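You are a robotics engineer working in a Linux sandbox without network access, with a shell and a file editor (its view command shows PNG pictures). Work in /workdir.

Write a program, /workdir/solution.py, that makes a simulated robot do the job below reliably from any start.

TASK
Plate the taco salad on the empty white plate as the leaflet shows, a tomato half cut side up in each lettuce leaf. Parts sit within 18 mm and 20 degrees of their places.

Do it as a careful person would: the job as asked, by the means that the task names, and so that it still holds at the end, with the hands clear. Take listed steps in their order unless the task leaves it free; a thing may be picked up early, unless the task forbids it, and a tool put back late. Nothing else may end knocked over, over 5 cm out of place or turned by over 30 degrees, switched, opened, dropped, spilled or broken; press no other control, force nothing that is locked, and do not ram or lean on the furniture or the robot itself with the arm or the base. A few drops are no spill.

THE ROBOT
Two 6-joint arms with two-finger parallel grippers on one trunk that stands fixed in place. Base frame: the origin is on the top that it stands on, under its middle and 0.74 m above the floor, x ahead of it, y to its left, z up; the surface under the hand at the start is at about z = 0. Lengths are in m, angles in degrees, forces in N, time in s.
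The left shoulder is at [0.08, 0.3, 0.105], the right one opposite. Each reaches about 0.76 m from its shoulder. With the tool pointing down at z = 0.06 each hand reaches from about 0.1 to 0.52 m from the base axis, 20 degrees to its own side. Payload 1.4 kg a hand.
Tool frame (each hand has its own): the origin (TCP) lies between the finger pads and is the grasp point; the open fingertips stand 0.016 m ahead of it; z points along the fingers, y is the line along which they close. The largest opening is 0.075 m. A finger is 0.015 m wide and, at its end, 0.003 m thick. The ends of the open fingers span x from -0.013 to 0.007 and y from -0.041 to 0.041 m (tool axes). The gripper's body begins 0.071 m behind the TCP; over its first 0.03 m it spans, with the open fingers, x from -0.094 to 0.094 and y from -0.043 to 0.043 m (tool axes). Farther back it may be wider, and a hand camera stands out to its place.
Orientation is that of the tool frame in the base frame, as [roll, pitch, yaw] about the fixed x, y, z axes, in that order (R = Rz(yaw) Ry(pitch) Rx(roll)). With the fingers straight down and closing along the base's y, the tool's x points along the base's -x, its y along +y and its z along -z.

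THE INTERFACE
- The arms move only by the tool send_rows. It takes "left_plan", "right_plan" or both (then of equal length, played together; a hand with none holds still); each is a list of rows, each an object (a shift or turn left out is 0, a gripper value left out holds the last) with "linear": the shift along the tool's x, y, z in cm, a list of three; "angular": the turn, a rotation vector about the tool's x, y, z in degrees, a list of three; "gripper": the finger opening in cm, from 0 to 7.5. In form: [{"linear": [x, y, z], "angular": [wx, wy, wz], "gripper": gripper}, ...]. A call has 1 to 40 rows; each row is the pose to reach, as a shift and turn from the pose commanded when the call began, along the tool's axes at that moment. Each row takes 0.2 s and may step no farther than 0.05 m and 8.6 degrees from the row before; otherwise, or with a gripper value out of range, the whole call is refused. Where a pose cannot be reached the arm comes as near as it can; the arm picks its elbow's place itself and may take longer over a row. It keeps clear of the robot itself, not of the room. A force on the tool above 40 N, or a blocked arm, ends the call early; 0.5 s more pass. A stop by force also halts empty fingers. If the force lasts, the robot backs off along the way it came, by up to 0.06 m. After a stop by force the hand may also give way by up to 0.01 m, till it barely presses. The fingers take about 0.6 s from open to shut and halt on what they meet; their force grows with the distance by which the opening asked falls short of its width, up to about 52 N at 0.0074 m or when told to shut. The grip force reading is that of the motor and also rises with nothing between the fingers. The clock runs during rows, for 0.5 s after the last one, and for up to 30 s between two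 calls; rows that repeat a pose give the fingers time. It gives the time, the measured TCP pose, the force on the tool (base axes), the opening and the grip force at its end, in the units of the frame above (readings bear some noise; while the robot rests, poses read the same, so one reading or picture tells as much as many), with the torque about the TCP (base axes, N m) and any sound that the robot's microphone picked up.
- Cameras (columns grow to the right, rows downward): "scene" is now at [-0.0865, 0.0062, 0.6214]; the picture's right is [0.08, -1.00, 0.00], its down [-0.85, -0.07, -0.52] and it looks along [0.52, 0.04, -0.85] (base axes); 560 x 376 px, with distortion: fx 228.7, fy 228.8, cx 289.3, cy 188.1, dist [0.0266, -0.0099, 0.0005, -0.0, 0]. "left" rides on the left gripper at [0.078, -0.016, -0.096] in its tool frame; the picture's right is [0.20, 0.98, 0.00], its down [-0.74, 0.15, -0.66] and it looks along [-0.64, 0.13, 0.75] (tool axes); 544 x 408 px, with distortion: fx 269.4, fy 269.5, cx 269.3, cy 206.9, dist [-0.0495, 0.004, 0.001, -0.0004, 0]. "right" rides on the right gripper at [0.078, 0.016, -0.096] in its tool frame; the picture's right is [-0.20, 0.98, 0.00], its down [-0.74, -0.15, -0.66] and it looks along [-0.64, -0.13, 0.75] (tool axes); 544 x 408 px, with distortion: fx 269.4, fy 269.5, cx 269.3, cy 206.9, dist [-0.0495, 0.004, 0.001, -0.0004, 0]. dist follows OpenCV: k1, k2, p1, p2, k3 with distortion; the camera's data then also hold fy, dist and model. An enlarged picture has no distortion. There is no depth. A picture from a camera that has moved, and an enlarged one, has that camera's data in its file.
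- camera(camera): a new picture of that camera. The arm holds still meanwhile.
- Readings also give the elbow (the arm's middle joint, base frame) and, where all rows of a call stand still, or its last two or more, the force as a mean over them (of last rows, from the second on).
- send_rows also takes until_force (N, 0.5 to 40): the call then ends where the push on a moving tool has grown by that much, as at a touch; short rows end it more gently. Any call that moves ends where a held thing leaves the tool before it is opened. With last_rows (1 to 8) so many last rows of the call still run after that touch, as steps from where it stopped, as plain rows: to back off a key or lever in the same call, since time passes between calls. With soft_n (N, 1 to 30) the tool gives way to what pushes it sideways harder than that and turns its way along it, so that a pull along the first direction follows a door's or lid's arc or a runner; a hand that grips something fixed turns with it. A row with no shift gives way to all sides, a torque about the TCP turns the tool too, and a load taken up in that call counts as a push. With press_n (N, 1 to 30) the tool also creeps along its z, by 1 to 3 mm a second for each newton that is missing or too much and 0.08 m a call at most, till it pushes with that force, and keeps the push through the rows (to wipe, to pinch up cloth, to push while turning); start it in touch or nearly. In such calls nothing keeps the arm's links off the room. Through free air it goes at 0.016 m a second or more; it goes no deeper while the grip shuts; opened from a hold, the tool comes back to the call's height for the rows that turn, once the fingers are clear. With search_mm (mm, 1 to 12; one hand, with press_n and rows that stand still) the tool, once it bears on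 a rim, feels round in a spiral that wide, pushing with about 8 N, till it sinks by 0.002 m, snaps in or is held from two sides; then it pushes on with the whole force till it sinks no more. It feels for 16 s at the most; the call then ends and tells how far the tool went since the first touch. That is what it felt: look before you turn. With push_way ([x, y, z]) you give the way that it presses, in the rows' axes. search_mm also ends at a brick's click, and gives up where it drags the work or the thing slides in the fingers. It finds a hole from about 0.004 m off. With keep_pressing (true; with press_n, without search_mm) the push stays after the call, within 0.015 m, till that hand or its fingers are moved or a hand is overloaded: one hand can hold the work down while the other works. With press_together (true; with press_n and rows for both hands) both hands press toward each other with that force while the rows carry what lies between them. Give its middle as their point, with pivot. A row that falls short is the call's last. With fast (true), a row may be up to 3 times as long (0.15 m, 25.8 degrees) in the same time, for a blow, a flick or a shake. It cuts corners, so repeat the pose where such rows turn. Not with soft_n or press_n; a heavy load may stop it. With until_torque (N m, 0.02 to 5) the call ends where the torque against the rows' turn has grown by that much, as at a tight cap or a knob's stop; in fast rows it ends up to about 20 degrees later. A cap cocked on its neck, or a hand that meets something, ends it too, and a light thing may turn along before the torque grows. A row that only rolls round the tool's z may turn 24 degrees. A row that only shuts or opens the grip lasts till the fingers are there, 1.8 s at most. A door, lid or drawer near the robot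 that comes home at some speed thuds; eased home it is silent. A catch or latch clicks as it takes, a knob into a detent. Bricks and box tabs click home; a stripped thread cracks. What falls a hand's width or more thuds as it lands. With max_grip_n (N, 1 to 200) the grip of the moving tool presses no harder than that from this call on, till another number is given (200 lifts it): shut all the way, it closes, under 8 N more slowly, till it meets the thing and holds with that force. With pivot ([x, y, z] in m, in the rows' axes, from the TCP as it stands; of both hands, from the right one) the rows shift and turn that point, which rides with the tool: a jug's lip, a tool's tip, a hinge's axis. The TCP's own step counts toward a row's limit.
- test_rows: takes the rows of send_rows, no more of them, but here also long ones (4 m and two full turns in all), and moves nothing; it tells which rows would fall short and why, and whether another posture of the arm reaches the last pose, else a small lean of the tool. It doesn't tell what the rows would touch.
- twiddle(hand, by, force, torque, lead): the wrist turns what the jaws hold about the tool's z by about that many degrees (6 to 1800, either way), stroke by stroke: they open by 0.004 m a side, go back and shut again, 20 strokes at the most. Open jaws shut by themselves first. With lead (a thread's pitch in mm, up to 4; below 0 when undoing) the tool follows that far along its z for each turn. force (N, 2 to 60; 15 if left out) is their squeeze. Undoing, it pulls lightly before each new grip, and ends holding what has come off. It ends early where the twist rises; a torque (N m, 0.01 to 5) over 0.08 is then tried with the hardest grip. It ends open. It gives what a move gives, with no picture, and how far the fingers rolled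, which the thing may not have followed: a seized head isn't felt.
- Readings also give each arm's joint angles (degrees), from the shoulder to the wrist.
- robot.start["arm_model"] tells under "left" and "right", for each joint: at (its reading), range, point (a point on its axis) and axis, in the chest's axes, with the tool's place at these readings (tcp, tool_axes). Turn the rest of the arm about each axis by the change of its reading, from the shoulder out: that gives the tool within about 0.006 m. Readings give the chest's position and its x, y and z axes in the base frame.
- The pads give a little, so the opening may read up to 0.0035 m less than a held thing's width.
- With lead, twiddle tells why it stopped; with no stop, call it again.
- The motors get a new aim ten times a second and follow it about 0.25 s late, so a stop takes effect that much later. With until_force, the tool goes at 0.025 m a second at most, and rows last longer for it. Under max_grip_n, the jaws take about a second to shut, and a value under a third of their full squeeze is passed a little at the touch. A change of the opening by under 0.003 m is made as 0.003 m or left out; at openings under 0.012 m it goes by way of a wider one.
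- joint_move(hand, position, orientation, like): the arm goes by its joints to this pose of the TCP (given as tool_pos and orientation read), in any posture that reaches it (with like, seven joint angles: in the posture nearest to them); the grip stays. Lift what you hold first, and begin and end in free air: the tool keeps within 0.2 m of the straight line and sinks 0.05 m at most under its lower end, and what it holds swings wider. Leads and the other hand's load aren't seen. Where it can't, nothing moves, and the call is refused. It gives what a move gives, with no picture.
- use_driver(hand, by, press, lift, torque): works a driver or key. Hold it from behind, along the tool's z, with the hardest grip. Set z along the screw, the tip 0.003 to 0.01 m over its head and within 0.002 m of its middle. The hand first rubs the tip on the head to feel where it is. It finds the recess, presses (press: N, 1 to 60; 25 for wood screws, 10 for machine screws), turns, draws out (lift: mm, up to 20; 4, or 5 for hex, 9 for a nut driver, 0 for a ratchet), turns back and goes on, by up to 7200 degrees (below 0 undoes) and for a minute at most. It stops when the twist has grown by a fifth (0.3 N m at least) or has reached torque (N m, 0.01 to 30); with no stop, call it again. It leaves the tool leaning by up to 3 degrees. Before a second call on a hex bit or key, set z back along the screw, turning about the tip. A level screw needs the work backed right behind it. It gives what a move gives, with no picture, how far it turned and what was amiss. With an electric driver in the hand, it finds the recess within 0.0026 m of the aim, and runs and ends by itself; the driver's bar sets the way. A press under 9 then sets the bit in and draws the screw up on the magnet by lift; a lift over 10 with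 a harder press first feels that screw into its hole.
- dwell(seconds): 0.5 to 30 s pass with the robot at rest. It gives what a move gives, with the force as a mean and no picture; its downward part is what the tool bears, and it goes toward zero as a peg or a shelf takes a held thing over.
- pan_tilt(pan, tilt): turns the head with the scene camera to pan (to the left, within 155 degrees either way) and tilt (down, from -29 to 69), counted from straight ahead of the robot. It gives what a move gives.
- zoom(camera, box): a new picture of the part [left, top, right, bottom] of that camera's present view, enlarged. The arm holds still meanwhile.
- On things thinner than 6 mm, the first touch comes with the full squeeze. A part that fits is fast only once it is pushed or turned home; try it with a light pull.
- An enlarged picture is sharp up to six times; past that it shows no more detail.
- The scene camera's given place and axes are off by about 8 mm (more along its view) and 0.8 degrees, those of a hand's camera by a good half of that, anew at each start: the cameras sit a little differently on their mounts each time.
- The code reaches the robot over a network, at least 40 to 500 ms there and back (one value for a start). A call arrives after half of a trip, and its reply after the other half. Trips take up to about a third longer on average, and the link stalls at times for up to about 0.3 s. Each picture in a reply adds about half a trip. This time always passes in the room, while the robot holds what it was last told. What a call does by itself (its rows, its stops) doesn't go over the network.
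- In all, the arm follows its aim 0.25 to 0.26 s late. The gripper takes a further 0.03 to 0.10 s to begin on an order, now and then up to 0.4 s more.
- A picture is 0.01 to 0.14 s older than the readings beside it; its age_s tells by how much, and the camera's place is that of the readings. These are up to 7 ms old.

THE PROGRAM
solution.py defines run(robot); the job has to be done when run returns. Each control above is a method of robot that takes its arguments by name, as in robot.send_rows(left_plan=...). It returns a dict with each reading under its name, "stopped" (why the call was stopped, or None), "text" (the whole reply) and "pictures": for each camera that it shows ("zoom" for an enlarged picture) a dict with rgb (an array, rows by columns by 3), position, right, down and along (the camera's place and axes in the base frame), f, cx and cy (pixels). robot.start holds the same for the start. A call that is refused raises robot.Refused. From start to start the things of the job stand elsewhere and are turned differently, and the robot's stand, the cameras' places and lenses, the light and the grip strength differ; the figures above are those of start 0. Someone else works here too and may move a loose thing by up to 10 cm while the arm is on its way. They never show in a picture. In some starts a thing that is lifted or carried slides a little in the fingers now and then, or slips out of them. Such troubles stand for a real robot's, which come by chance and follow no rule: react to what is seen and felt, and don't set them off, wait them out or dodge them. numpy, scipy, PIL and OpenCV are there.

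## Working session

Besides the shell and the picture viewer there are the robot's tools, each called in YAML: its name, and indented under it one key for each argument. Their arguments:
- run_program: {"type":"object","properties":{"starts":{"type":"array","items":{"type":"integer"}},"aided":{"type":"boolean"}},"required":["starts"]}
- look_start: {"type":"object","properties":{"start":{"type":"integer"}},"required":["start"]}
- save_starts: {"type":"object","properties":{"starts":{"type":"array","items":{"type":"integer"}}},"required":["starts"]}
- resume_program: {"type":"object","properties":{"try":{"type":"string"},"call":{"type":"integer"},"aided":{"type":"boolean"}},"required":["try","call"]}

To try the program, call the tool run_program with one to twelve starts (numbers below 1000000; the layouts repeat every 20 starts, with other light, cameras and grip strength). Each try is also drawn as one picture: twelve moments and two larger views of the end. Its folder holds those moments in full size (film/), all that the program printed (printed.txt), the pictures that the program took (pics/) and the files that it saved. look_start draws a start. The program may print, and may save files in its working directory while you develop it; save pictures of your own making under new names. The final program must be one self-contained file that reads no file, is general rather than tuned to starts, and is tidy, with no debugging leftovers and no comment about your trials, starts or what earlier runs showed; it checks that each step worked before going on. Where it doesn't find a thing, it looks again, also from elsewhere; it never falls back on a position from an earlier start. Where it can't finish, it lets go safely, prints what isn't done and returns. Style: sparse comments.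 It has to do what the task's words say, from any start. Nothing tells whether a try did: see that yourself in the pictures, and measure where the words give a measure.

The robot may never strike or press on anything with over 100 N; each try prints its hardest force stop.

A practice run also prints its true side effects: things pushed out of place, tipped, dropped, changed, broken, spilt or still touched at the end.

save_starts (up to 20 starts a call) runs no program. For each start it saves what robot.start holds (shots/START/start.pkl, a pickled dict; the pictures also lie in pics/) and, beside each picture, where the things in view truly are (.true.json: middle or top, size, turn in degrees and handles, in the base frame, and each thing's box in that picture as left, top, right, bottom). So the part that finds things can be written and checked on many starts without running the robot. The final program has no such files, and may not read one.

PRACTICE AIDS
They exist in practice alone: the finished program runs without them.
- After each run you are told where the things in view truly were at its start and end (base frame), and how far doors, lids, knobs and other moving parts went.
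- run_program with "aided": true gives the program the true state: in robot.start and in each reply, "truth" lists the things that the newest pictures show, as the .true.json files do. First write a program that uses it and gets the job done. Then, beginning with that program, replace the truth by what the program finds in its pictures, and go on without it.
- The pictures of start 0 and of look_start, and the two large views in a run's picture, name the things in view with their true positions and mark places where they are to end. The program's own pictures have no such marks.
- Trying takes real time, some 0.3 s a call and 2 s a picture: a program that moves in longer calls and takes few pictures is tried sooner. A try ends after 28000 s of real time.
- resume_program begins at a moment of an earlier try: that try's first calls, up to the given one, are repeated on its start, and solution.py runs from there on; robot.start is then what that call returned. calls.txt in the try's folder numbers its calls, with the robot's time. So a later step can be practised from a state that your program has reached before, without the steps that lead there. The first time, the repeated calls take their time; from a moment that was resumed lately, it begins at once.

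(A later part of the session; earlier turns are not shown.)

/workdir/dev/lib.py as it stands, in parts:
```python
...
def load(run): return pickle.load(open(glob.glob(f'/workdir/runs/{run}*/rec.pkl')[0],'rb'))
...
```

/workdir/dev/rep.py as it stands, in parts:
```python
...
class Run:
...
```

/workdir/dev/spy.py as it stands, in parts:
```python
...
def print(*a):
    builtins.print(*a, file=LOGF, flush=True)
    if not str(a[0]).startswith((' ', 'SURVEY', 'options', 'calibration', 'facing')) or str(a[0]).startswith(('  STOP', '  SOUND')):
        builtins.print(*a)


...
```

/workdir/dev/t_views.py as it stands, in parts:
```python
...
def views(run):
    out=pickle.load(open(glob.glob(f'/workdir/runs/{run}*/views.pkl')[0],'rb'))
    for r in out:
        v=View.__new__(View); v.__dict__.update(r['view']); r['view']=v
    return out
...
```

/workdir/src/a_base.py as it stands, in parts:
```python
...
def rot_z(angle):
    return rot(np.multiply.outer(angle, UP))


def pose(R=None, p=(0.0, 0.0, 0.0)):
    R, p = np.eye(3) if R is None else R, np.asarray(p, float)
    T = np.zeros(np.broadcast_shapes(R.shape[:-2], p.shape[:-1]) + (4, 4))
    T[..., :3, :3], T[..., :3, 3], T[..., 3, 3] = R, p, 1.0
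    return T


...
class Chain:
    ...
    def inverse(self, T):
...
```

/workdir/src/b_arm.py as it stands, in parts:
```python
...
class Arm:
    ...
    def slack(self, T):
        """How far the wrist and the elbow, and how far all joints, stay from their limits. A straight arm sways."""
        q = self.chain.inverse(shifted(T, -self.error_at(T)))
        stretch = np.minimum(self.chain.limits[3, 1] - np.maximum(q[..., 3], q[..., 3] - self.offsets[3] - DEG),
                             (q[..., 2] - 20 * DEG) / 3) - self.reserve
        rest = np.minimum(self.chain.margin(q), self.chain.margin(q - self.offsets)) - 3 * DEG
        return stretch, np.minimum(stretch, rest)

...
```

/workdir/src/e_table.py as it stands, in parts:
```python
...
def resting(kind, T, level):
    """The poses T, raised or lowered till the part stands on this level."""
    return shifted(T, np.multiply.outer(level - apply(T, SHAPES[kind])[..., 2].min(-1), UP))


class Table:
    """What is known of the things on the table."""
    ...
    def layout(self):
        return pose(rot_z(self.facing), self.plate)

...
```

resume_program:
  try: "064_start12"
  call: 486
  aided: true

```text
start 12: the program ran to its end; ended at 1034 s after 151 calls; force stops 0; side effects: none; picture: runs/065_start12/film.png
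truly, at the start (base frame, m): serving plate middle [0.344, 0.01, 0.012], turned -92.0 degrees; filled tortilla bowl middle [0.493, 0.336, 0.033], turned 88.0 degrees; salsa pot middle [0.311, 0.32, 0.022], turned -52.0 degrees; sour cream pot middle [0.302, 0.226, 0.022], turned 43.0 degrees; lettuce leaf middle [0.24, -0.22, 0.018], turned 163.0 degrees; vine tomato half middle [0.476, -0.385, 0.015], turned 121.0 degrees; lettuce leaf middle [0.35, -0.24, 0.018], turned -91.0 degrees; vine tomato half middle [0.405, -0.42, 0.01], turned 15.0 degrees; lettuce leaf middle [0.46, -0.207, 0.018], turned 126.0 degrees; vine tomato half middle [0.336, -0.417, 0.011], turned 8.0 degrees; lime wedge middle [0.311, -0.355, 0.019], turned -90.0 degrees; lime wedge middle [0.256, -0.355, 0.019], turned -84.0 degrees; prep board middle [0.354, 0.281, 0.004], turned -92.0 degrees; prep board middle [0.35, -0.295, 0.004], turned -90.0 degrees; checked tea towel middle [0.367, 0.535, 0.024], its own corners [[0.404, 0.484, 0.001], [0.246, 0.552, 0.001], [0.293, 0.468, 0.001], [0.553, 0.599, 0.001]], 17% lying open; plating leaflet middle [0.625, 0.0, 0.133], turned -90.0 degrees
truly, at the end (base frame, m): serving plate middle [0.344, 0.01, 0.012], turned -92.0 degrees; filled tortilla bowl middle [0.348, 0.011, 0.033], turned -89.0 degrees; salsa pot middle [0.258, 0.047, 0.021], turned -94.0 degrees; sour cream pot middle [0.264, -0.029, 0.021], turned 176.0 degrees; lettuce leaf middle [0.379, 0.098, 0.017], turned -25.0 degrees; vine tomato half middle [0.383, -0.071, 0.017], turned 69.0 degrees; lettuce leaf middle [0.439, 0.015, 0.017], turned -90.0 degrees; vine tomato half middle [0.375, 0.102, 0.017], turned 111.0 degrees; lettuce leaf middle [0.379, -0.072, 0.017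], turned 24.0 degrees; vine tomato half middle [0.439, 0.015, 0.017], turned 107.0 degrees; lime wedge middle [0.304, 0.092, 0.018], turned 27.0 degrees; lime wedge middle [0.256, -0.355, 0.019], turned -84.0 degrees; prep board middle [0.35, -0.295, 0.004], turned -90.0 degrees; checked tea towel middle [0.367, 0.535, 0.024], its own corners [[0.404, 0.484, 0.001], [0.246, 0.552, 0.001], [0.293, 0.468, 0.001], [0.553, 0.599, 0.001]], 17% lying open
(37.5, 40.0, 'S', "time: 818.1\nleft_tool_pos: [-0.0377, 0.5544, 0.1509]\nleft_orientation: [-179.1, -0.7, -158.4]\nleft_contact_force: [0.4, 0.9, 0.5]\nleft_mean force: [0.54, -0.17, 0.02]\nleft_torque: [-0.02, 0.01, 0.05]\nleft_gripper_width: 0.075\nleft_grasp_force: 0.0\nleft_joint angles: [-101.5, 2.1, 0.0, 96.8, 82.2, 90.5, -79.9]\nleft_elbow: [0.0539, 0.329, 0.3689]\nright_tool_pos: [0.2534, -0.3553, 0.0274]\nright_orientation: [178.3, 3.9, -174.6]\nright_contact_force: [1.3, 0.1, 0.5]\nright_mean force: [-0.11, -0.3, 0.26]\nright_torque: [0.0, -0.02, 0.0]\nright_gripper_width: 0.0375\nright_grasp_force: 40.0\nright_joint angles: [-14.2, -5.0, 0.0, 131.6, 50.3, 87.1, -19.6]\nright_elbow: [0.057, -0.2989, 0.3679]\nright joints allow a turn about the tool's z of: [150.0, -100.0]\nchest position: [-0.0, -0.0001, 0.105]\nchest axes: [[1.0, 0.0, 0.0], [0.0, 1.0, 0.0], [0.0, 0.0, 1.0]]\nhead pan, tilt: [8.0, 54.0]\nstopped in row 1 (right hand): the held thing left the tool; the commanded pose is now the measured one")
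0.0372 39.9
plain 49.3 46.2/0.1 43.2/0.0 40.8/2.7 | 40.8 2.6
plain 47.8 44.7/0.0 41.8/0.0 40.0/6.2 | 40.0 5.9
plain 47.0 44.0/0.0 41.3/1.2 37.0/41.6S | 37.0 42.2
plain 47.0 44.0/0.0 41.0/0.8 36.7/42.2S | 36.7 42.2
plain 49.8 46.7/0.2 43.7/0.0 41.0/0.6 36.7/42.9S | 36.7 43.0
plain 49.8 46.7/0.0 43.7/0.0 41.0/0.8 36.7/42.5S | 36.7 42.2
plain 48.8 45.7/0.1 42.8/0.0 40.3/2.4 | 40.3 2.9
plain 49.3 46.2/0.1 43.2/0.1 40.5/1.4 36.5/43.9S | 36.5 43.4
plain 48.5 45.5/0.0 42.5/0.1 40.0/2.9 | 40.0 3.0
plain 50.0 47.0/0.0 44.0/0.1 41.0/0.0 39.3/5.9 | 39.3 6.6
plain 49.3 46.2/0.1 43.2/0.0 40.5/0.7 36.5/42.8S | 36.5 43.0
plain 47.5 44.5/0.0 41.5/0.1 39.5/4.8 | 39.5 5.2
cap 48.8 44.7/0.1 41.8/0.2 39.0/7.5 | 39.0 7.0
cap 47.0 43.0/0.1 39.8/4.1 | 39.8 4.0
cap 49.8 45.7/0.1 41.8/0.1 39.5/4.3 | 39.5 4.2
cap 46.5 42.5/0.0 40.3/1.9 36.5/44.4S | 36.5 44.1
cap 50.5 46.5/0.0 42.5/0.0 40.0/3.1 | 40.0 3.0
cap 48.0 44.0/0.0 40.3/1.5 39.3/5.8 | 39.3 5.5
cap 48.3 44.2/0.1 40.5/0.6 39.0/6.9S | 39.0 6.5
cap 48.0 44.0/0.1 40.3/1.7 39.0/5.8 | 39.0 5.7
cap 47.0 43.0/0.1 39.8/3.2 | 39.8 3.0
cap 48.0 44.0/0.0 40.3/1.1 39.3/5.0 | 39.3 5.8
cap 50.3 46.2/0.1 42.3/0.1 39.8/3.2 | 39.8 3.2
cap 49.8 46.7/0.0 42.8/0.1 40.0/1.6 39.8/3.2 | 39.8 3.3
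```

```bash
cd /workdir; cat > solution.py <<'E'
def run(robot):
    r = robot.dwell(seconds=1)
    print(r['right_gripper_width'], r['right_grasp_force'])
E
```

```text
(no output)
```

resume_program:
  try: "064_start10"
  call: 499
  aided: true

```text
start 10: the program ran to its end; ended at 1001 s after 1 calls; force stops 0; side effects: taco lime0 broken; taco lime0 is still touched; picture: runs/066_start10/film.png
truly, at the start (base frame, m): serving plate middle [0.36, 0.1, 0.012], turned -90.0 degrees; filled tortilla bowl middle [0.399, 0.455, 0.034], turned 82.0 degrees; salsa pot middle [0.279, 0.343, 0.022], turned 16.0 degrees; sour cream pot middle [0.203, 0.326, 0.015], turned 33.0 degrees; lettuce leaf middle [0.267, -0.14, 0.018], turned -86.0 degrees; vine tomato half middle [0.489, -0.311, 0.008], turned -54.0 degrees; lettuce leaf middle [0.35, -0.14, 0.018], turned -91.0 degrees; vine tomato half middle [0.398, -0.218, 0.015], turned 89.0 degrees; lettuce leaf middle [0.435, -0.114, 0.018], turned -99.0 degrees; vine tomato half middle [0.352, -0.321, 0.01], turned -108.0 degrees; lime wedge middle [0.311, -0.255, 0.019], turned -90.0 degrees; lime wedge middle [0.172, -0.078, 0.012], turned 29.0 degrees; prep board middle [0.353, 0.396, 0.004], turned -79.0 degrees; prep board middle [0.35, -0.195, 0.004], turned -90.0 degrees; plating leaflet middle [0.625, 0.1, 0.133], turned -90.0 degrees; checked tea towel middle [0.367, 0.635, 0.024], its own corners [[0.404, 0.584, 0.001], [0.246, 0.652, 0.001], [0.293, 0.568, 0.001], [0.553, 0.699, 0.001]], 17% lying open
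truly, at the end (base frame, m): serving plate middle [0.36, 0.1, 0.012], turned -90.0 degrees; filled tortilla bowl middle [0.363, 0.104, 0.033], turned -90.0 degrees; salsa pot middle [0.273, 0.142, 0.021], turned -28.0 degrees; sour cream pot middle [0.279, 0.062, 0.021], turned -42.0 degrees; lettuce leaf middle [0.457, 0.095, 0.017], turned 87.0 degrees; vine tomato half middle [0.401, 0.188, 0.017], turned -111.0 degrees; lettuce leaf middle [0.4, 0.188, 0.017], turned -23.0 degrees; vine tomato half middle [0.46, 0.093, 0.017], turned 11.0 degrees; lime wedge middle [0.175, -0.002, 0.05], turned 23.0 degrees; lime wedge middle [0.323, 0.018, 0.018], turned 147.0 degrees; prep board middle [0.35, -0.195, 0.004], turned -90.0 degrees; checked tea towel middle [0.367, 0.635, 0.024], its own corners [[0.404, 0.584, 0.001], [0.246, 0.652, 0.001], [0.293, 0.568, 0.001], [0.553, 0.699, 0.001]], 17% lying open; prep board middle [0.353, 0.396, 0.004], turned -79.0 degrees
0.0345 39.9
```

```bash
cd /workdir; cat > dev/probes/lime2.py <<'E'
import numpy as np
def run(robot):
    side = 'right'
    rng = np.random.default_rng(0)
    def rd(r): return round(r[side + '_gripper_width'] * 1e3, 1), r[side + '_grasp_force'], 'S' if r['stopped'] else ''
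    def g(mm, n=1, **k):
        return rd(robot.send_rows(**{side + '_plan': [{'gripper': mm / 10}] * n}, **k))
    def ramp(w, total, n):
        return rd(robot.send_rows(**{side + '_plan': [{'gripper': (w - total * (i + 1) / n) / 10} for i in range(n)]}))
    variants = {
        '-1.6': lambda w: g(w - 1.6), '-2.0': lambda w: g(w - 2.0), '-2.9': lambda w: g(w - 2.9), '-3.5': lambda w: g(w - 3.5),
        '-2.4x4': lambda w: g(w - 2.4, 4), 'ramp': lambda w: ramp(w, 2.4, 5),
        'shut4': lambda w: g(0, max_grip_n=4), 'shut7': lambda w: g(0, max_grip_n=7), '-2.4cap4': lambda w: g(w - 2.4, max_grip_n=4),
        'reorder': lambda w: (g(w + 0.1), g(w - 2.4))[1],
    }
    out = {k: [] for k in variants}
    top = 47.0
    for rep in range(7):
        for name, f in variants.items():
            for _ in range(6):
                g(58, max_grip_n=200)
                w = g(top)[0]
                for _ in range(2): w, F, s = g(w - 2.4)
                if F < 0.4: top -= 0.25
                elif F > 1.9: top += 0.25
                else: break
            a = f(w)
            b = rd(robot.dwell(seconds=1))
            out[name].append(f'{w}/{F}>{a[0]}/{a[1]:.0f}{a[2]}' + (f'>{b[1]:.0f}' if abs(b[1] - a[1]) > 2 else ''))
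    for k, v in out.items(): print(k, *v)
    g(60)
E
cp dev/probes/lime2.py solution.py
```

```text
(no output)
```

resume_program:
  try: "064_start12"
  call: 486
  aided: true

```text
start 12: the program ran to its end; ended at 1598 s after 544 calls; force stops 0; side effects: none; picture: runs/067_start12/film.png
truly, at the start (base frame, m): serving plate middle [0.344, 0.01, 0.012], turned -92.0 degrees; filled tortilla bowl middle [0.493, 0.336, 0.033], turned 88.0 degrees; salsa pot middle [0.311, 0.32, 0.022], turned -52.0 degrees; sour cream pot middle [0.302, 0.226, 0.022], turned 43.0 degrees; lettuce leaf middle [0.24, -0.22, 0.018], turned 163.0 degrees; vine tomato half middle [0.476, -0.385, 0.015], turned 121.0 degrees; lettuce leaf middle [0.35, -0.24, 0.018], turned -91.0 degrees; vine tomato half middle [0.405, -0.42, 0.01], turned 15.0 degrees; lettuce leaf middle [0.46, -0.207, 0.018], turned 126.0 degrees; vine tomato half middle [0.336, -0.417, 0.011], turned 8.0 degrees; lime wedge middle [0.311, -0.355, 0.019], turned -90.0 degrees; lime wedge middle [0.256, -0.355, 0.019], turned -84.0 degrees; prep board middle [0.354, 0.281, 0.004], turned -92.0 degrees; prep board middle [0.35, -0.295, 0.004], turned -90.0 degrees; checked tea towel middle [0.367, 0.535, 0.024], its own corners [[0.404, 0.484, 0.001], [0.246, 0.552, 0.001], [0.293, 0.468, 0.001], [0.553, 0.599, 0.001]], 17% lying open; plating leaflet middle [0.625, 0.0, 0.133], turned -90.0 degrees
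truly, at the end (base frame, m): serving plate middle [0.344, 0.01, 0.012], turned -92.0 degrees; filled tortilla bowl middle [0.348, 0.011, 0.033], turned -89.0 degrees; salsa pot middle [0.258, 0.047, 0.021], turned -94.0 degrees; sour cream pot middle [0.264, -0.029, 0.021], turned 176.0 degrees; lettuce leaf middle [0.379, 0.098, 0.017], turned -25.0 degrees; vine tomato half middle [0.383, -0.071, 0.017], turned 69.0 degrees; lettuce leaf middle [0.439, 0.015, 0.017], turned -90.0 degrees; vine tomato half middle [0.375, 0.102, 0.017], turned 111.0 degrees; lettuce leaf middle [0.379, -0.072, 0.017], turned 24.0 degrees; vine tomato half middle [0.439, 0.015, 0.017], turned 107.0 degrees; lime wedge middle [0.304, 0.092, 0.018], turned 27.0 degrees; lime wedge middle [0.257, -0.354, 0.019], turned -84.0 degrees; prep board middle [0.35, -0.295, 0.004], turned -90.0 degrees; checked tea towel middle [0.367, 0.535, 0.024], its own corners [[0.404, 0.484, 0.001], [0.246, 0.552, 0.001], [0.293, 0.468, 0.001], [0.553, 0.599, 0.001]], 17% lying open
-1.6 41.5/1.2>40.0/8 41.0/0.9>39.3/7 40.5/0.8>39.0/8 40.3/1.0>38.7/8S 40.3/0.6>38.7/7S 40.3/0.6>38.5/7S 40.0/0.7>38.5/7
-2.0 41.5/1.5>40.0/8 40.5/1.7>36.5/43S 40.3/1.5>38.7/8 40.0/1.6>38.5/8 40.0/0.5>36.2/43S 40.0/1.1>38.5/8 39.5/1.9>36.0/44S
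-2.9 41.5/1.4>39.8/8S 40.8/0.9>36.5/45S 40.0/1.5>37.7/15>10 39.8/1.9>38.0/10 40.3/0.9>36.0/45S 40.0/0.5>38.2/7S 40.0/1.3>35.7/45S
-3.5 41.3/1.2>39.3/17>14 40.5/0.5>38.0/14 40.3/1.3>37.7/14 40.3/0.9>37.5/17>14 40.3/0.9>38.0/12 39.5/1.9>37.2/15 39.8/1.2>37.7/11
-2.4x4 41.3/1.3>37.0/42S 40.3/1.8>36.5/44S 40.0/1.4>36.0/44S 40.0/1.4>36.2/44S 40.0/0.5>36.0/44S 39.5/1.8>35.7/46S 39.8/0.7>36.0/44S
ramp 41.0/0.4>39.0/10 40.5/0.8>39.0/6 40.3/0.9>36.2/43S 40.3/1.1>36.2/43S 40.3/0.7>36.2/39S>5 40.0/0.6>38.5/6 40.0/0.4>38.0/9
shut4 41.3/0.4>39.5/7 40.3/0.8>39.3/4 40.3/0.6>38.5/8 40.3/0.6>38.2/5 39.8/1.9>39.5/3 39.8/1.1>39.0/4 39.8/1.6>38.7/5
shut7 40.8/1.3>39.3/9 40.5/0.9>38.5/10 40.0/1.4>38.2/10 40.0/1.6>38.5/8 40.0/1.0>38.5/8 40.0/0.7>38.5/6 40.0/0.5>38.0/9
-2.4cap4 41.0/1.6>39.8/6 40.5/0.8>39.0/6 40.5/0.7>39.3/4 40.0/1.8>36.2/44S 40.0/0.4>39.0/6 39.8/1.5>36.0/43S 39.8/0.6>38.7/5
reorder 41.0/1.1>36.7/43S 40.3/0.6>36.2/44S 40.5/0.6>36.2/42S 40.3/1.0>36.2/43S 40.0/1.5>38.7/3S>44 40.0/0.8>36.0/43S 40.0/0.8>36.0/43S
```

```bash
cd /workdir; for r in runs/04[7-9]* runs/05[0-4]* runs/03[0-9]*; do echo "== $r: $(grep -E '^(LIMIT|OPEN|W|COUNT|PLANS|SPREAD|STEP)' $r/solution.py | head -3 | tr '\n' ' ' | cut -c1-150)"; head -c 420 $r/printed.txt; echo; done 2>/dev/null | cut -c1-260 | head -90; cat dev/probes/lim.py
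```

```text
== runs/047_start7: 
0.00:42.9/9.1 1.50:39.0/14.2 3.10:39.6/6.3 4.70:39.6/5.8 6.30:39.6/6.4 7.90:39.6/6.0 9.40:39.6/6.2 11.00:39.6/6.5 12.60:39.6/6.1

== runs/048_start14: 
47.3/0.0
[([0.445, 0.2, 0.017], [0.085, 0.046, 0.021], 111.0, 0)]
43 42.0/5.4
48 48.1/0.0
43 43.2/1.9
48 48.4/0.0
39.5 40.9/9.0
48 48.1/0.2
[([0.445, 0.2, 0.017], [0.085, 0.046, 0.021], 111.0, 0)]

== runs/049_start14: 
40.6/0.0
[([0.193, -0.09, 0.017], [0.085, 0.046, 0.021], 135.0, 1)]
43 43.5/0.0
48 47.6/0.0
43 42.6/0.1
48 47.6/0.1
39.5 39.4/0.1
48 47.6/0.1
[([0.193, -0.09, 0.017], [0.085, 0.046, 0.021], 135.0, 1)]

== runs/050_start14: W=45.5; PLANS=[('one',(-2,),120),('two',(1,-2),120)] 
one 120
  widths [(42.9, 20), (43.2, 14), (43.8, 85), (44.1, 1)]
  force [0.  0.  0.2 5.6 6.1] first [[44.1, 2.2], [43.2, 4.9], [43.8, 3.4], [43.2, 4.8]] last [[43.8, 0.1], [43.8, 0.1], [43.8, 0.0], [43.8, 0.2]]
two 120
  widths [(46.7, 120)]
  widths [(43.8, 120)]
  force [0.  0.  0.  0.1 0.2] first [[43.8, 0.1], [43.8, 0.0], [43.8, 0.1], [43.8, 0.1]] last [[43.8, 0.0], [43.8, 0.0], [43.8, 0.1], [43.8, 0.1]]

== runs/051_start14: W=45.5; PLANS=[('two',(1,-2),300)] 
two 49
  widths [(46.1, 11), (46.4, 3), (46.7, 25), (47.0, 10)]
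  widths [(41.8, 1), (42.6, 6), (42.9, 15), (43.2, 10), (43.8, 16), (44.1, 1)]
  force [ 0.   1.1  5.   6.7 10.1] first [[44.1, 2.5], [43.8, 3.8], [42.6, 5.7], [42.9, 5.5]] last [[42.9, 5.5], [43.8, 0.2], [43.8, 0.0], [43.8, 0.0]]

== runs/052_start14: W=45.5; COUNT=200; SPREAD=(-0.7,0.7); STEP=(1.7,2.8) 
200 force [0.  0.  2.6 4.3 6.3]
steps [0.  0.  2.9 3.2 3.3]
steps [0.  0.  2.9 3.2 3.8]

== runs/053_start12: COUNT=100 
0 8.9:8.3/0.0 5.9:6.5/0.0 4.1:5.0/0.1 2.6:4.5/12.7
1 8.5:9.2/0.0 6.8:7.5/0.0 5.1:5.0/1.4 2.6:2.7/45.8
2 9.9:9.2/0.3 6.8:7.0/0.1 4.6:4.7/3.6 2.3:2.0/49.9
3 9.6:10.0/0.0 7.6:8.0/0.1 5.6:5.3/0.1 2.9:3.2/6.5 2.0:1.8/54.6
4 9.9:9.5/0.0 7.1:8.0/0.0 5.6:5.7/0.0 3.3:3.2/0.1 2.0:3.2/0.5
5 8.5:8.5/0.2 6.1:5.5/0.0 3.1:3.0/3.6 2.0:1.8/54.3
6 8.6:7.7/0.6 5.3:4.5/1.1 2.1:2.5/0.8 2.0:1.5/54.1
force [ 0.   0.   0.1 14.4 54.6] Counte
== runs/054_start12: COUNT=150; OPEN=(11,13); ASKED=4.4 
[[4.0, 4.7, 5.5], [0.0, 0.2, 6.4]]
[[4.0, 4.5, 5.5], [0.0, 0.1, 3.5]]
[[4.0, 4.5, 5.5], [0.0, 0.1, 3.2]]
[[4.0, 4.5, 5.3], [0.0, 0.1, 1.5]]
[[4.0, 4.5, 5.5], [0.0, 0.1, 2.5]]
[[4.0, 4.5, 5.5], [0.0, 0.1, 2.1]]
[(4.7, 3.0), (4.7, 5.5), (4.5, 6.4), (5.3, 0.2), (4.7, 2.8), (4.7, 6.0), (5.5, 0.1), (4.5, 3.4), (5.3, 0.5), (4.5, 0.3), (5.3, 0.1), (4.5, 0.0)]

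== runs/030_start14: COUNT,OPEN,LIMIT,GONE=1,22,200,0.001 
1 4.1/54.8 time 1.2999999999999972 1.2999999999999972

== runs/031_start14: COUNT,OPEN,LIMIT,GONE=14,22,6,0.001 
14 4.9/6.8 4.6/7.0 3.8/7.3 4.1/7.1 3.5/7.4 3.5/8.2 3.5/7.7 3.5/8.2 3.5/8.0 3.2/8.4 3.2/7.2 3.2/8.4 3.2/7.7 3.2/7.8 time 2.5 3.0

== runs/032_start14: COUNT,BACK,LIMIT,ASKED=8,4,200,(5.2,4.6,4.0,3.4,2.8,2.2,1.6) 
5.2 5.5/4.6 5.8/0.1 5.5/3.2 5.2/1.3 5.5/1.5 5.8/0.1 5.5/0.2 5.2/5.2 time 1.3 1.7
4.6 5.2/4.4 4.9/6.3 4.9/6.2 4.9/6.1 4.6/0.3 4.9/5.2 4.9/6.2 4.6/4.1 time 1.3 2.4
4.0 4.3/4.2 4.3/5.8 4.3/6.0 4.6/5.2 4.3/7.2 4.6/5.1 4.3/4.6 4.3/6.1 time 1.3 2.0
3.4 3.8/54.6 4.1/0.1 3.5/54.4 4.3/0.0 3.8/3.4 3.8/4.3 3.8/3.2 3.8/3.7 time 1.3 1.9
2.8 3.8/6.4 3.5/9.5 2.9/55.3 3.5/5.9 3.2/6.6 3.5/4.7 2.6/54.6 3.2/8.4 time 1.2 2.0
2.2 3.5/6.9
== runs/033_start14: COUNT,BACK,LIMIT,ASKED=8,4,12,(5.2,4.6,4.0,3.4,2.8,2.2,1.6) 
5.2 4.9/3.4 5.2/5.0 5.2/5.5 5.2/5.4 4.9/5.6 4.9/5.8 4.9/5.8 4.9/5.7 time 1.1 1.6
4.6 4.9/1.1 4.9/3.6 4.9/2.5 5.5/0.1 4.9/1.9 4.9/2.8 4.9/1.8 5.2/1.5 time 1.6 1.9
4.0 4.1/4.8 3.2/54.7 4.6/0.0 4.6/0.1 3.8/3.4 4.9/0.1 4.6/0.1 4.6/0.1 time 1.5 1.8
3.4 3.5/6.4 3.8/6.0 3.8/5.7 3.8/6.3 3.8/4.8 3.5/6.4 3.5/6.3 3.5/5.9 time 1.5 1.6
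2.8 2.9/54.6 3.2/7.1 3.8/0.5 3.5/4.0 2.9/28.5 3.2/7.6 3.2/7.9 3.8/0.3 time 1.1 1.7
2.2 3.5/6.1 
== runs/034_start14: COUNT,BACK,LIMIT,ASKED=40,7,200,(1.8,) 
1.8 4.3/21.1 3.5/15.4 3.5/12.3 3.2/11.6 3.2/10.9 3.5/11.6 3.5/10.1 3.5/9.6 3.5/10.6 3.5/10.4 3.5/10.6 3.5/9.1 3.5/9.2 3.5/8.6 3.2/12.5 3.2/12.2 3.2/11.9 3.5/11.5 3.5/10.8 3.5/10.5 3.5/10.7 3.5/11.2 3.5/10.8 3.5/10.1 3.5/10.6 3.5/10.6 3.5/9.9 3.5/9.4 3.5/9.4 3.

== runs/035_start14: COUNT,BACK,LIMIT,ASKED=40,7,12,(1.6,) 
1.6 3.8/11.5 3.8/11.8 4.1/8.5 3.2/11.1 3.5/10.6 3.8/7.8 3.5/11.9 3.5/10.6 3.8/8.6 3.2/12.8 3.5/12.4 3.5/9.4 3.5/9.3 3.8/9.2 3.2/12.6 3.5/12.9 3.5/11.2 3.5/10.3 3.5/8.1 3.2/12.1 3.2/12.5 3.2/11.8 3.2/11.7 3.2/12.1 3.2/11.8 3.5/11.3 3.2/11.8 3.5/11.9 3.5/11.9 3.

== runs/036_start14: 
def run(robot):
    s = robot.start
    side = min(('left', 'right'), key=lambda k: s[k + '_tool_pos'][2])
    def g(mm, **k):
        return robot.send_rows(**{side + '_plan': [{'gripper': max(mm, 0) / 10}]}, **k)
    def show(r): return f"{r[side + '_gripper_width']*1e3:.1f}/{r[side + '_grasp_force']}"
    out, times = [], []
    for rep in range(COUNT):
        t = g(OPEN + rep % 7 * 0.9)['time']; r = g(0, max_grip_n=LIMIT); out.append(show(r)); times.append(r['time'] - t)
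        if r[side + '_gripper_width'] < GONE: break
    print(len(out), ' '.join(out), 'time', min(times), max(times))
    g(OPEN + 6)
```

```bash
cd /workdir; cat > dev/probes/lime3.py <<'E'
import numpy as np
def run(robot):
    side = 'right'
    rng = np.random.default_rng(0)
    def rd(r): return round(r[side + '_gripper_width'] * 1e3, 1), r[side + '_grasp_force'], bool(r['stopped'])
    def g(mm, n=1, **k):
        return rd(robot.send_rows(**{side + '_plan': [{'gripper': mm / 10}] * n}, **k))
    out = []
    for rep in range(200):
        g(rng.uniform(48, 62))
        a = g(0, max_grip_n=4)
        b = rd(robot.dwell(seconds=1))
        out.append(a + b)
        if b[0] < 30: break
    a = np.array(out, float)
    print(len(a), 'stops', a[:, 2].sum())
    for j in (0, 1, 3, 4): print(np.percentile(a[:, j], [0, 2, 10, 50, 90, 98, 100]).round(1))
    print(a[:4].tolist(), a[-4:].tolist())
    g(60)
E
cp dev/probes/lime3.py solution.py
```

```text
(no output)
```

resume_program:
  try: "064_start10"
  call: 493
  aided: true

```text
start 10: the program ran to its end; ended at 2134 s after 601 calls; force stops 0; side effects: none; picture: runs/068_start10/film.png
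truly, at the start (base frame, m): serving plate middle [0.36, 0.1, 0.012], turned -90.0 degrees; filled tortilla bowl middle [0.399, 0.455, 0.034], turned 82.0 degrees; salsa pot middle [0.279, 0.343, 0.022], turned 16.0 degrees; sour cream pot middle [0.203, 0.326, 0.015], turned 33.0 degrees; lettuce leaf middle [0.267, -0.14, 0.018], turned -86.0 degrees; vine tomato half middle [0.489, -0.311, 0.008], turned -54.0 degrees; lettuce leaf middle [0.35, -0.14, 0.018], turned -91.0 degrees; vine tomato half middle [0.398, -0.218, 0.015], turned 89.0 degrees; lettuce leaf middle [0.435, -0.114, 0.018], turned -99.0 degrees; vine tomato half middle [0.352, -0.321, 0.01], turned -108.0 degrees; lime wedge middle [0.311, -0.255, 0.019], turned -90.0 degrees; lime wedge middle [0.172, -0.078, 0.012], turned 29.0 degrees; prep board middle [0.353, 0.396, 0.004], turned -79.0 degrees; prep board middle [0.35, -0.195, 0.004], turned -90.0 degrees; plating leaflet middle [0.625, 0.1, 0.133], turned -90.0 degrees; checked tea towel middle [0.367, 0.635, 0.024], its own corners [[0.404, 0.584, 0.001], [0.246, 0.652, 0.001], [0.293, 0.568, 0.001], [0.553, 0.699, 0.001]], 17% lying open
truly, at the end (base frame, m): serving plate middle [0.36, 0.1, 0.012], turned -90.0 degrees; filled tortilla bowl middle [0.363, 0.104, 0.033], turned -90.0 degrees; salsa pot middle [0.273, 0.142, 0.021], turned -28.0 degrees; sour cream pot middle [0.279, 0.062, 0.021], turned -42.0 degrees; lettuce leaf middle [0.457, 0.095, 0.017], turned 87.0 degrees; vine tomato half middle [0.401, 0.188, 0.017], turned -111.0 degrees; lettuce leaf middle [0.4, 0.188, 0.017], turned -23.0 degrees; vine tomato half middle [0.394, 0.015, 0.017], turned 107.0 degrees; lettuce leaf middle [0.395, 0.018, 0.017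], turned -158.0 degrees; vine tomato half middle [0.46, 0.093, 0.017], turned 11.0 degrees; lime wedge middle [0.314, -0.255, 0.019], turned -90.0 degrees; lime wedge middle [0.323, 0.018, 0.018], turned 147.0 degrees; prep board middle [0.35, -0.195, 0.004], turned -90.0 degrees; checked tea towel middle [0.367, 0.635, 0.024], its own corners [[0.404, 0.584, 0.001], [0.246, 0.652, 0.001], [0.293, 0.568, 0.001], [0.553, 0.699, 0.001]], 17% lying open; prep board middle [0.353, 0.396, 0.004], turned -79.0 degrees
200 stops 0.0
[39.1 39.8 40.3 40.5 41.2 41.4 41.4]
[ 2.4  2.7  3.7  6.5  8.6 13.  19.3]
[40.3 40.3 40.3 40.5 41.2 41.4 41.4]
[2.4 2.6 3.5 6.6 8.2 8.8 9.1]
[[41.4, 2.7, 0.0, 41.4, 2.6, 0.0], [39.6, 19.3, 0.0, 40.5, 7.8, 0.0], [40.3, 8.6, 0.0, 40.3, 8.7, 0.0], [40.0, 8.7, 0.0, 40.5, 7.4, 0.0]] [[40.5, 7.8, 0.0, 40.5, 7.4, 0.0], [40.5, 6.7, 0.0, 40.5, 6.4, 0.0], [40.7, 5.9, 0.0, 40.7, 6.3, 0.0], [40.3, 7.7, 0.0, 40.3, 7.7, 0.0]]
```

```bash
cd /workdir/dev; grep -n "max_grip\|^SQUEEZE\|^GRIP" ../runs/046_start12/solution.py | cut -c1-200; cat ed.py; head -30 t_views.py; cat > /tmp/t.py <<'E'
import sys; sys.path.insert(0,'/workdir/dev')
from rep import *
r=Run('064_start10'); V=pickle.load(open(r.dir+'/views.pkl','rb'))
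a=r.arms[0]; t=Table(None); t.plate,t.leaflet,t.facing=r.parts[0][1],r.leaflet,r.facing
target=resting('bowl',t.layout@pose(rot_z(-90*DEG)),FLOOR)
print(np.degrees(a.chain.limits), np.degrees(a.offsets))
for v in V:
    if v['kind']=='bowl' and v['label']=='hand':
        for name,T in (('nominal',v['before']),('seen',v['T'])):
            tool=target@inv(T)@v['tool']; print(name,np.degrees(a.chain.inverse(tool)),np.degrees(a.slack(tool)))
E
python /tmp/t.py
```

```text
427:        self.send([self.aim], opening, **({'max_grip_n': force} if force else {}))
1066:SQUEEZE = {'bowl': (12, 60), 'leaf': (2.5, 12), 'lime': (3, 12), 'tomato': (2.5, 12),
def sub(f,*pairs):
    f='/workdir/'+(f if '/' in f else 'src/'+f); s=open(f).read()
    for a,b in zip(pairs[::2],pairs[1::2]):
        assert a in s,(f,a[:60]); s=s.replace(a,b)
    open(f,'w').write(s)
def cut(f,a,b,new):
    f='/workdir/'+(f if '/' in f else 'src/'+f); s=open(f).read(); i=s.index(a); j=s.index(b,i) if b else len(s); open(f,'w').write(s[:i]+new+s[j:])
from lib import *
def views(run):
    out=pickle.load(open(glob.glob(f'/workdir/runs/{run}*/views.pkl')[0],'rb'))
    for r in out:
        v=View.__new__(View); v.__dict__.update(r['view']); r['view']=v
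    return out
def mask_of(M,k): return None if k=='bowl' else M.masks[OUTLINES[k] if k in OUTLINES else LIPS[k][0]]
def crop(v,kind,Ts,txt,mask=None,S=240):
    px=v.project(Part(kind,Ts[0]).points); c=px.mean(0); r=max(np.ptp(px,axis=0).max()*0.8,10); k=S/2/r
    A=np.array([[k,0,S/2-c[0]*k],[0,k,S/2-c[1]*k]])
    im=cv2.warpAffine(np.ascontiguousarray(v.rgb),A,(S,S)); im=(255*(im/255)**.75).astype(np.uint8)
    if mask is not None:
        m=cv2.warpAffine(mask.astype(np.uint8)*255,A,(S,S))>127
        cv2.drawContours(im,cv2.findContours(m.astype(np.uint8),cv2.RETR_LIST,cv2.CHAIN_APPROX_NONE)[0],-1,(255,255,0),1)
    for T,col in zip(Ts,[(255,0,255),(0,255,255)]):
        sh=RIM if kind=='bowl' else POT_LIPS[0] if kind in LIPS else SHAPES[kind]
        p=(v.project(apply(T,sh))@A[:,:2].T+A[:,2]).astype(np.int32)
        cv2.polylines(im,[p if kind=='bowl' else cv2.convexHull(p)],True,col,1)
    cv2.putText(im,txt,(2,12),0,.45,(255,255,255),1); return im
if __name__=='__main__':
    V=views(sys.argv[1]); ims=[]
    for i,r in enumerate(V):
        if (r['label'] in sys.argv[2].split(',') or str(i) in sys.argv[2].split(',')) and (len(sys.argv)<4 or r['kind'][:4] in sys.argv[3]):
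            M=Matcher(r['view'],r['T'][:3,3])
            ims.append(crop(r['view'],r['kind'],[r['T'],r['before']],f"{i} {r['label']} n{r['n']} {r['side'][0]}",mask_of(M,r['kind'])))
    sheet(ims[:24],6,(240,240))
[[-148.  173.]
 [ -88.  118.]
 [   2.  175.]
 [ -88.   88.]
 [   2.  178.]
 [-118.  118.]] [-1.7  0.5 -0.   3.2 -1.1  2.9]
nominal [ 20.4  43.   64.1  83.9  63.6 -46.9] [0.1 0.1]
seen [ 19.9  44.1  62.8  85.   62.8 -46.1] [-1. -1.]
nominal [ 20.4  43.   64.1  83.9  63.6 -46.9] [0.1 0.1]
seen [ 20.6  44.7  61.5  85.8  64.1 -45.6] [-1.8 -1.8]
nominal [ 20.4  43.   64.1  83.9  63.6 -46.9] [0.1 0.1]
seen [ 20.1  45.5  60.1  87.   61.9 -47.7] [-3. -3.]
nominal [ 20.4  43.   64.1  83.9  63.6 -46.9] [0.1 0.1]
seen [ 20.9  43.   63.5  83.8  64.9 -45.4] [0.2 0.2]
```

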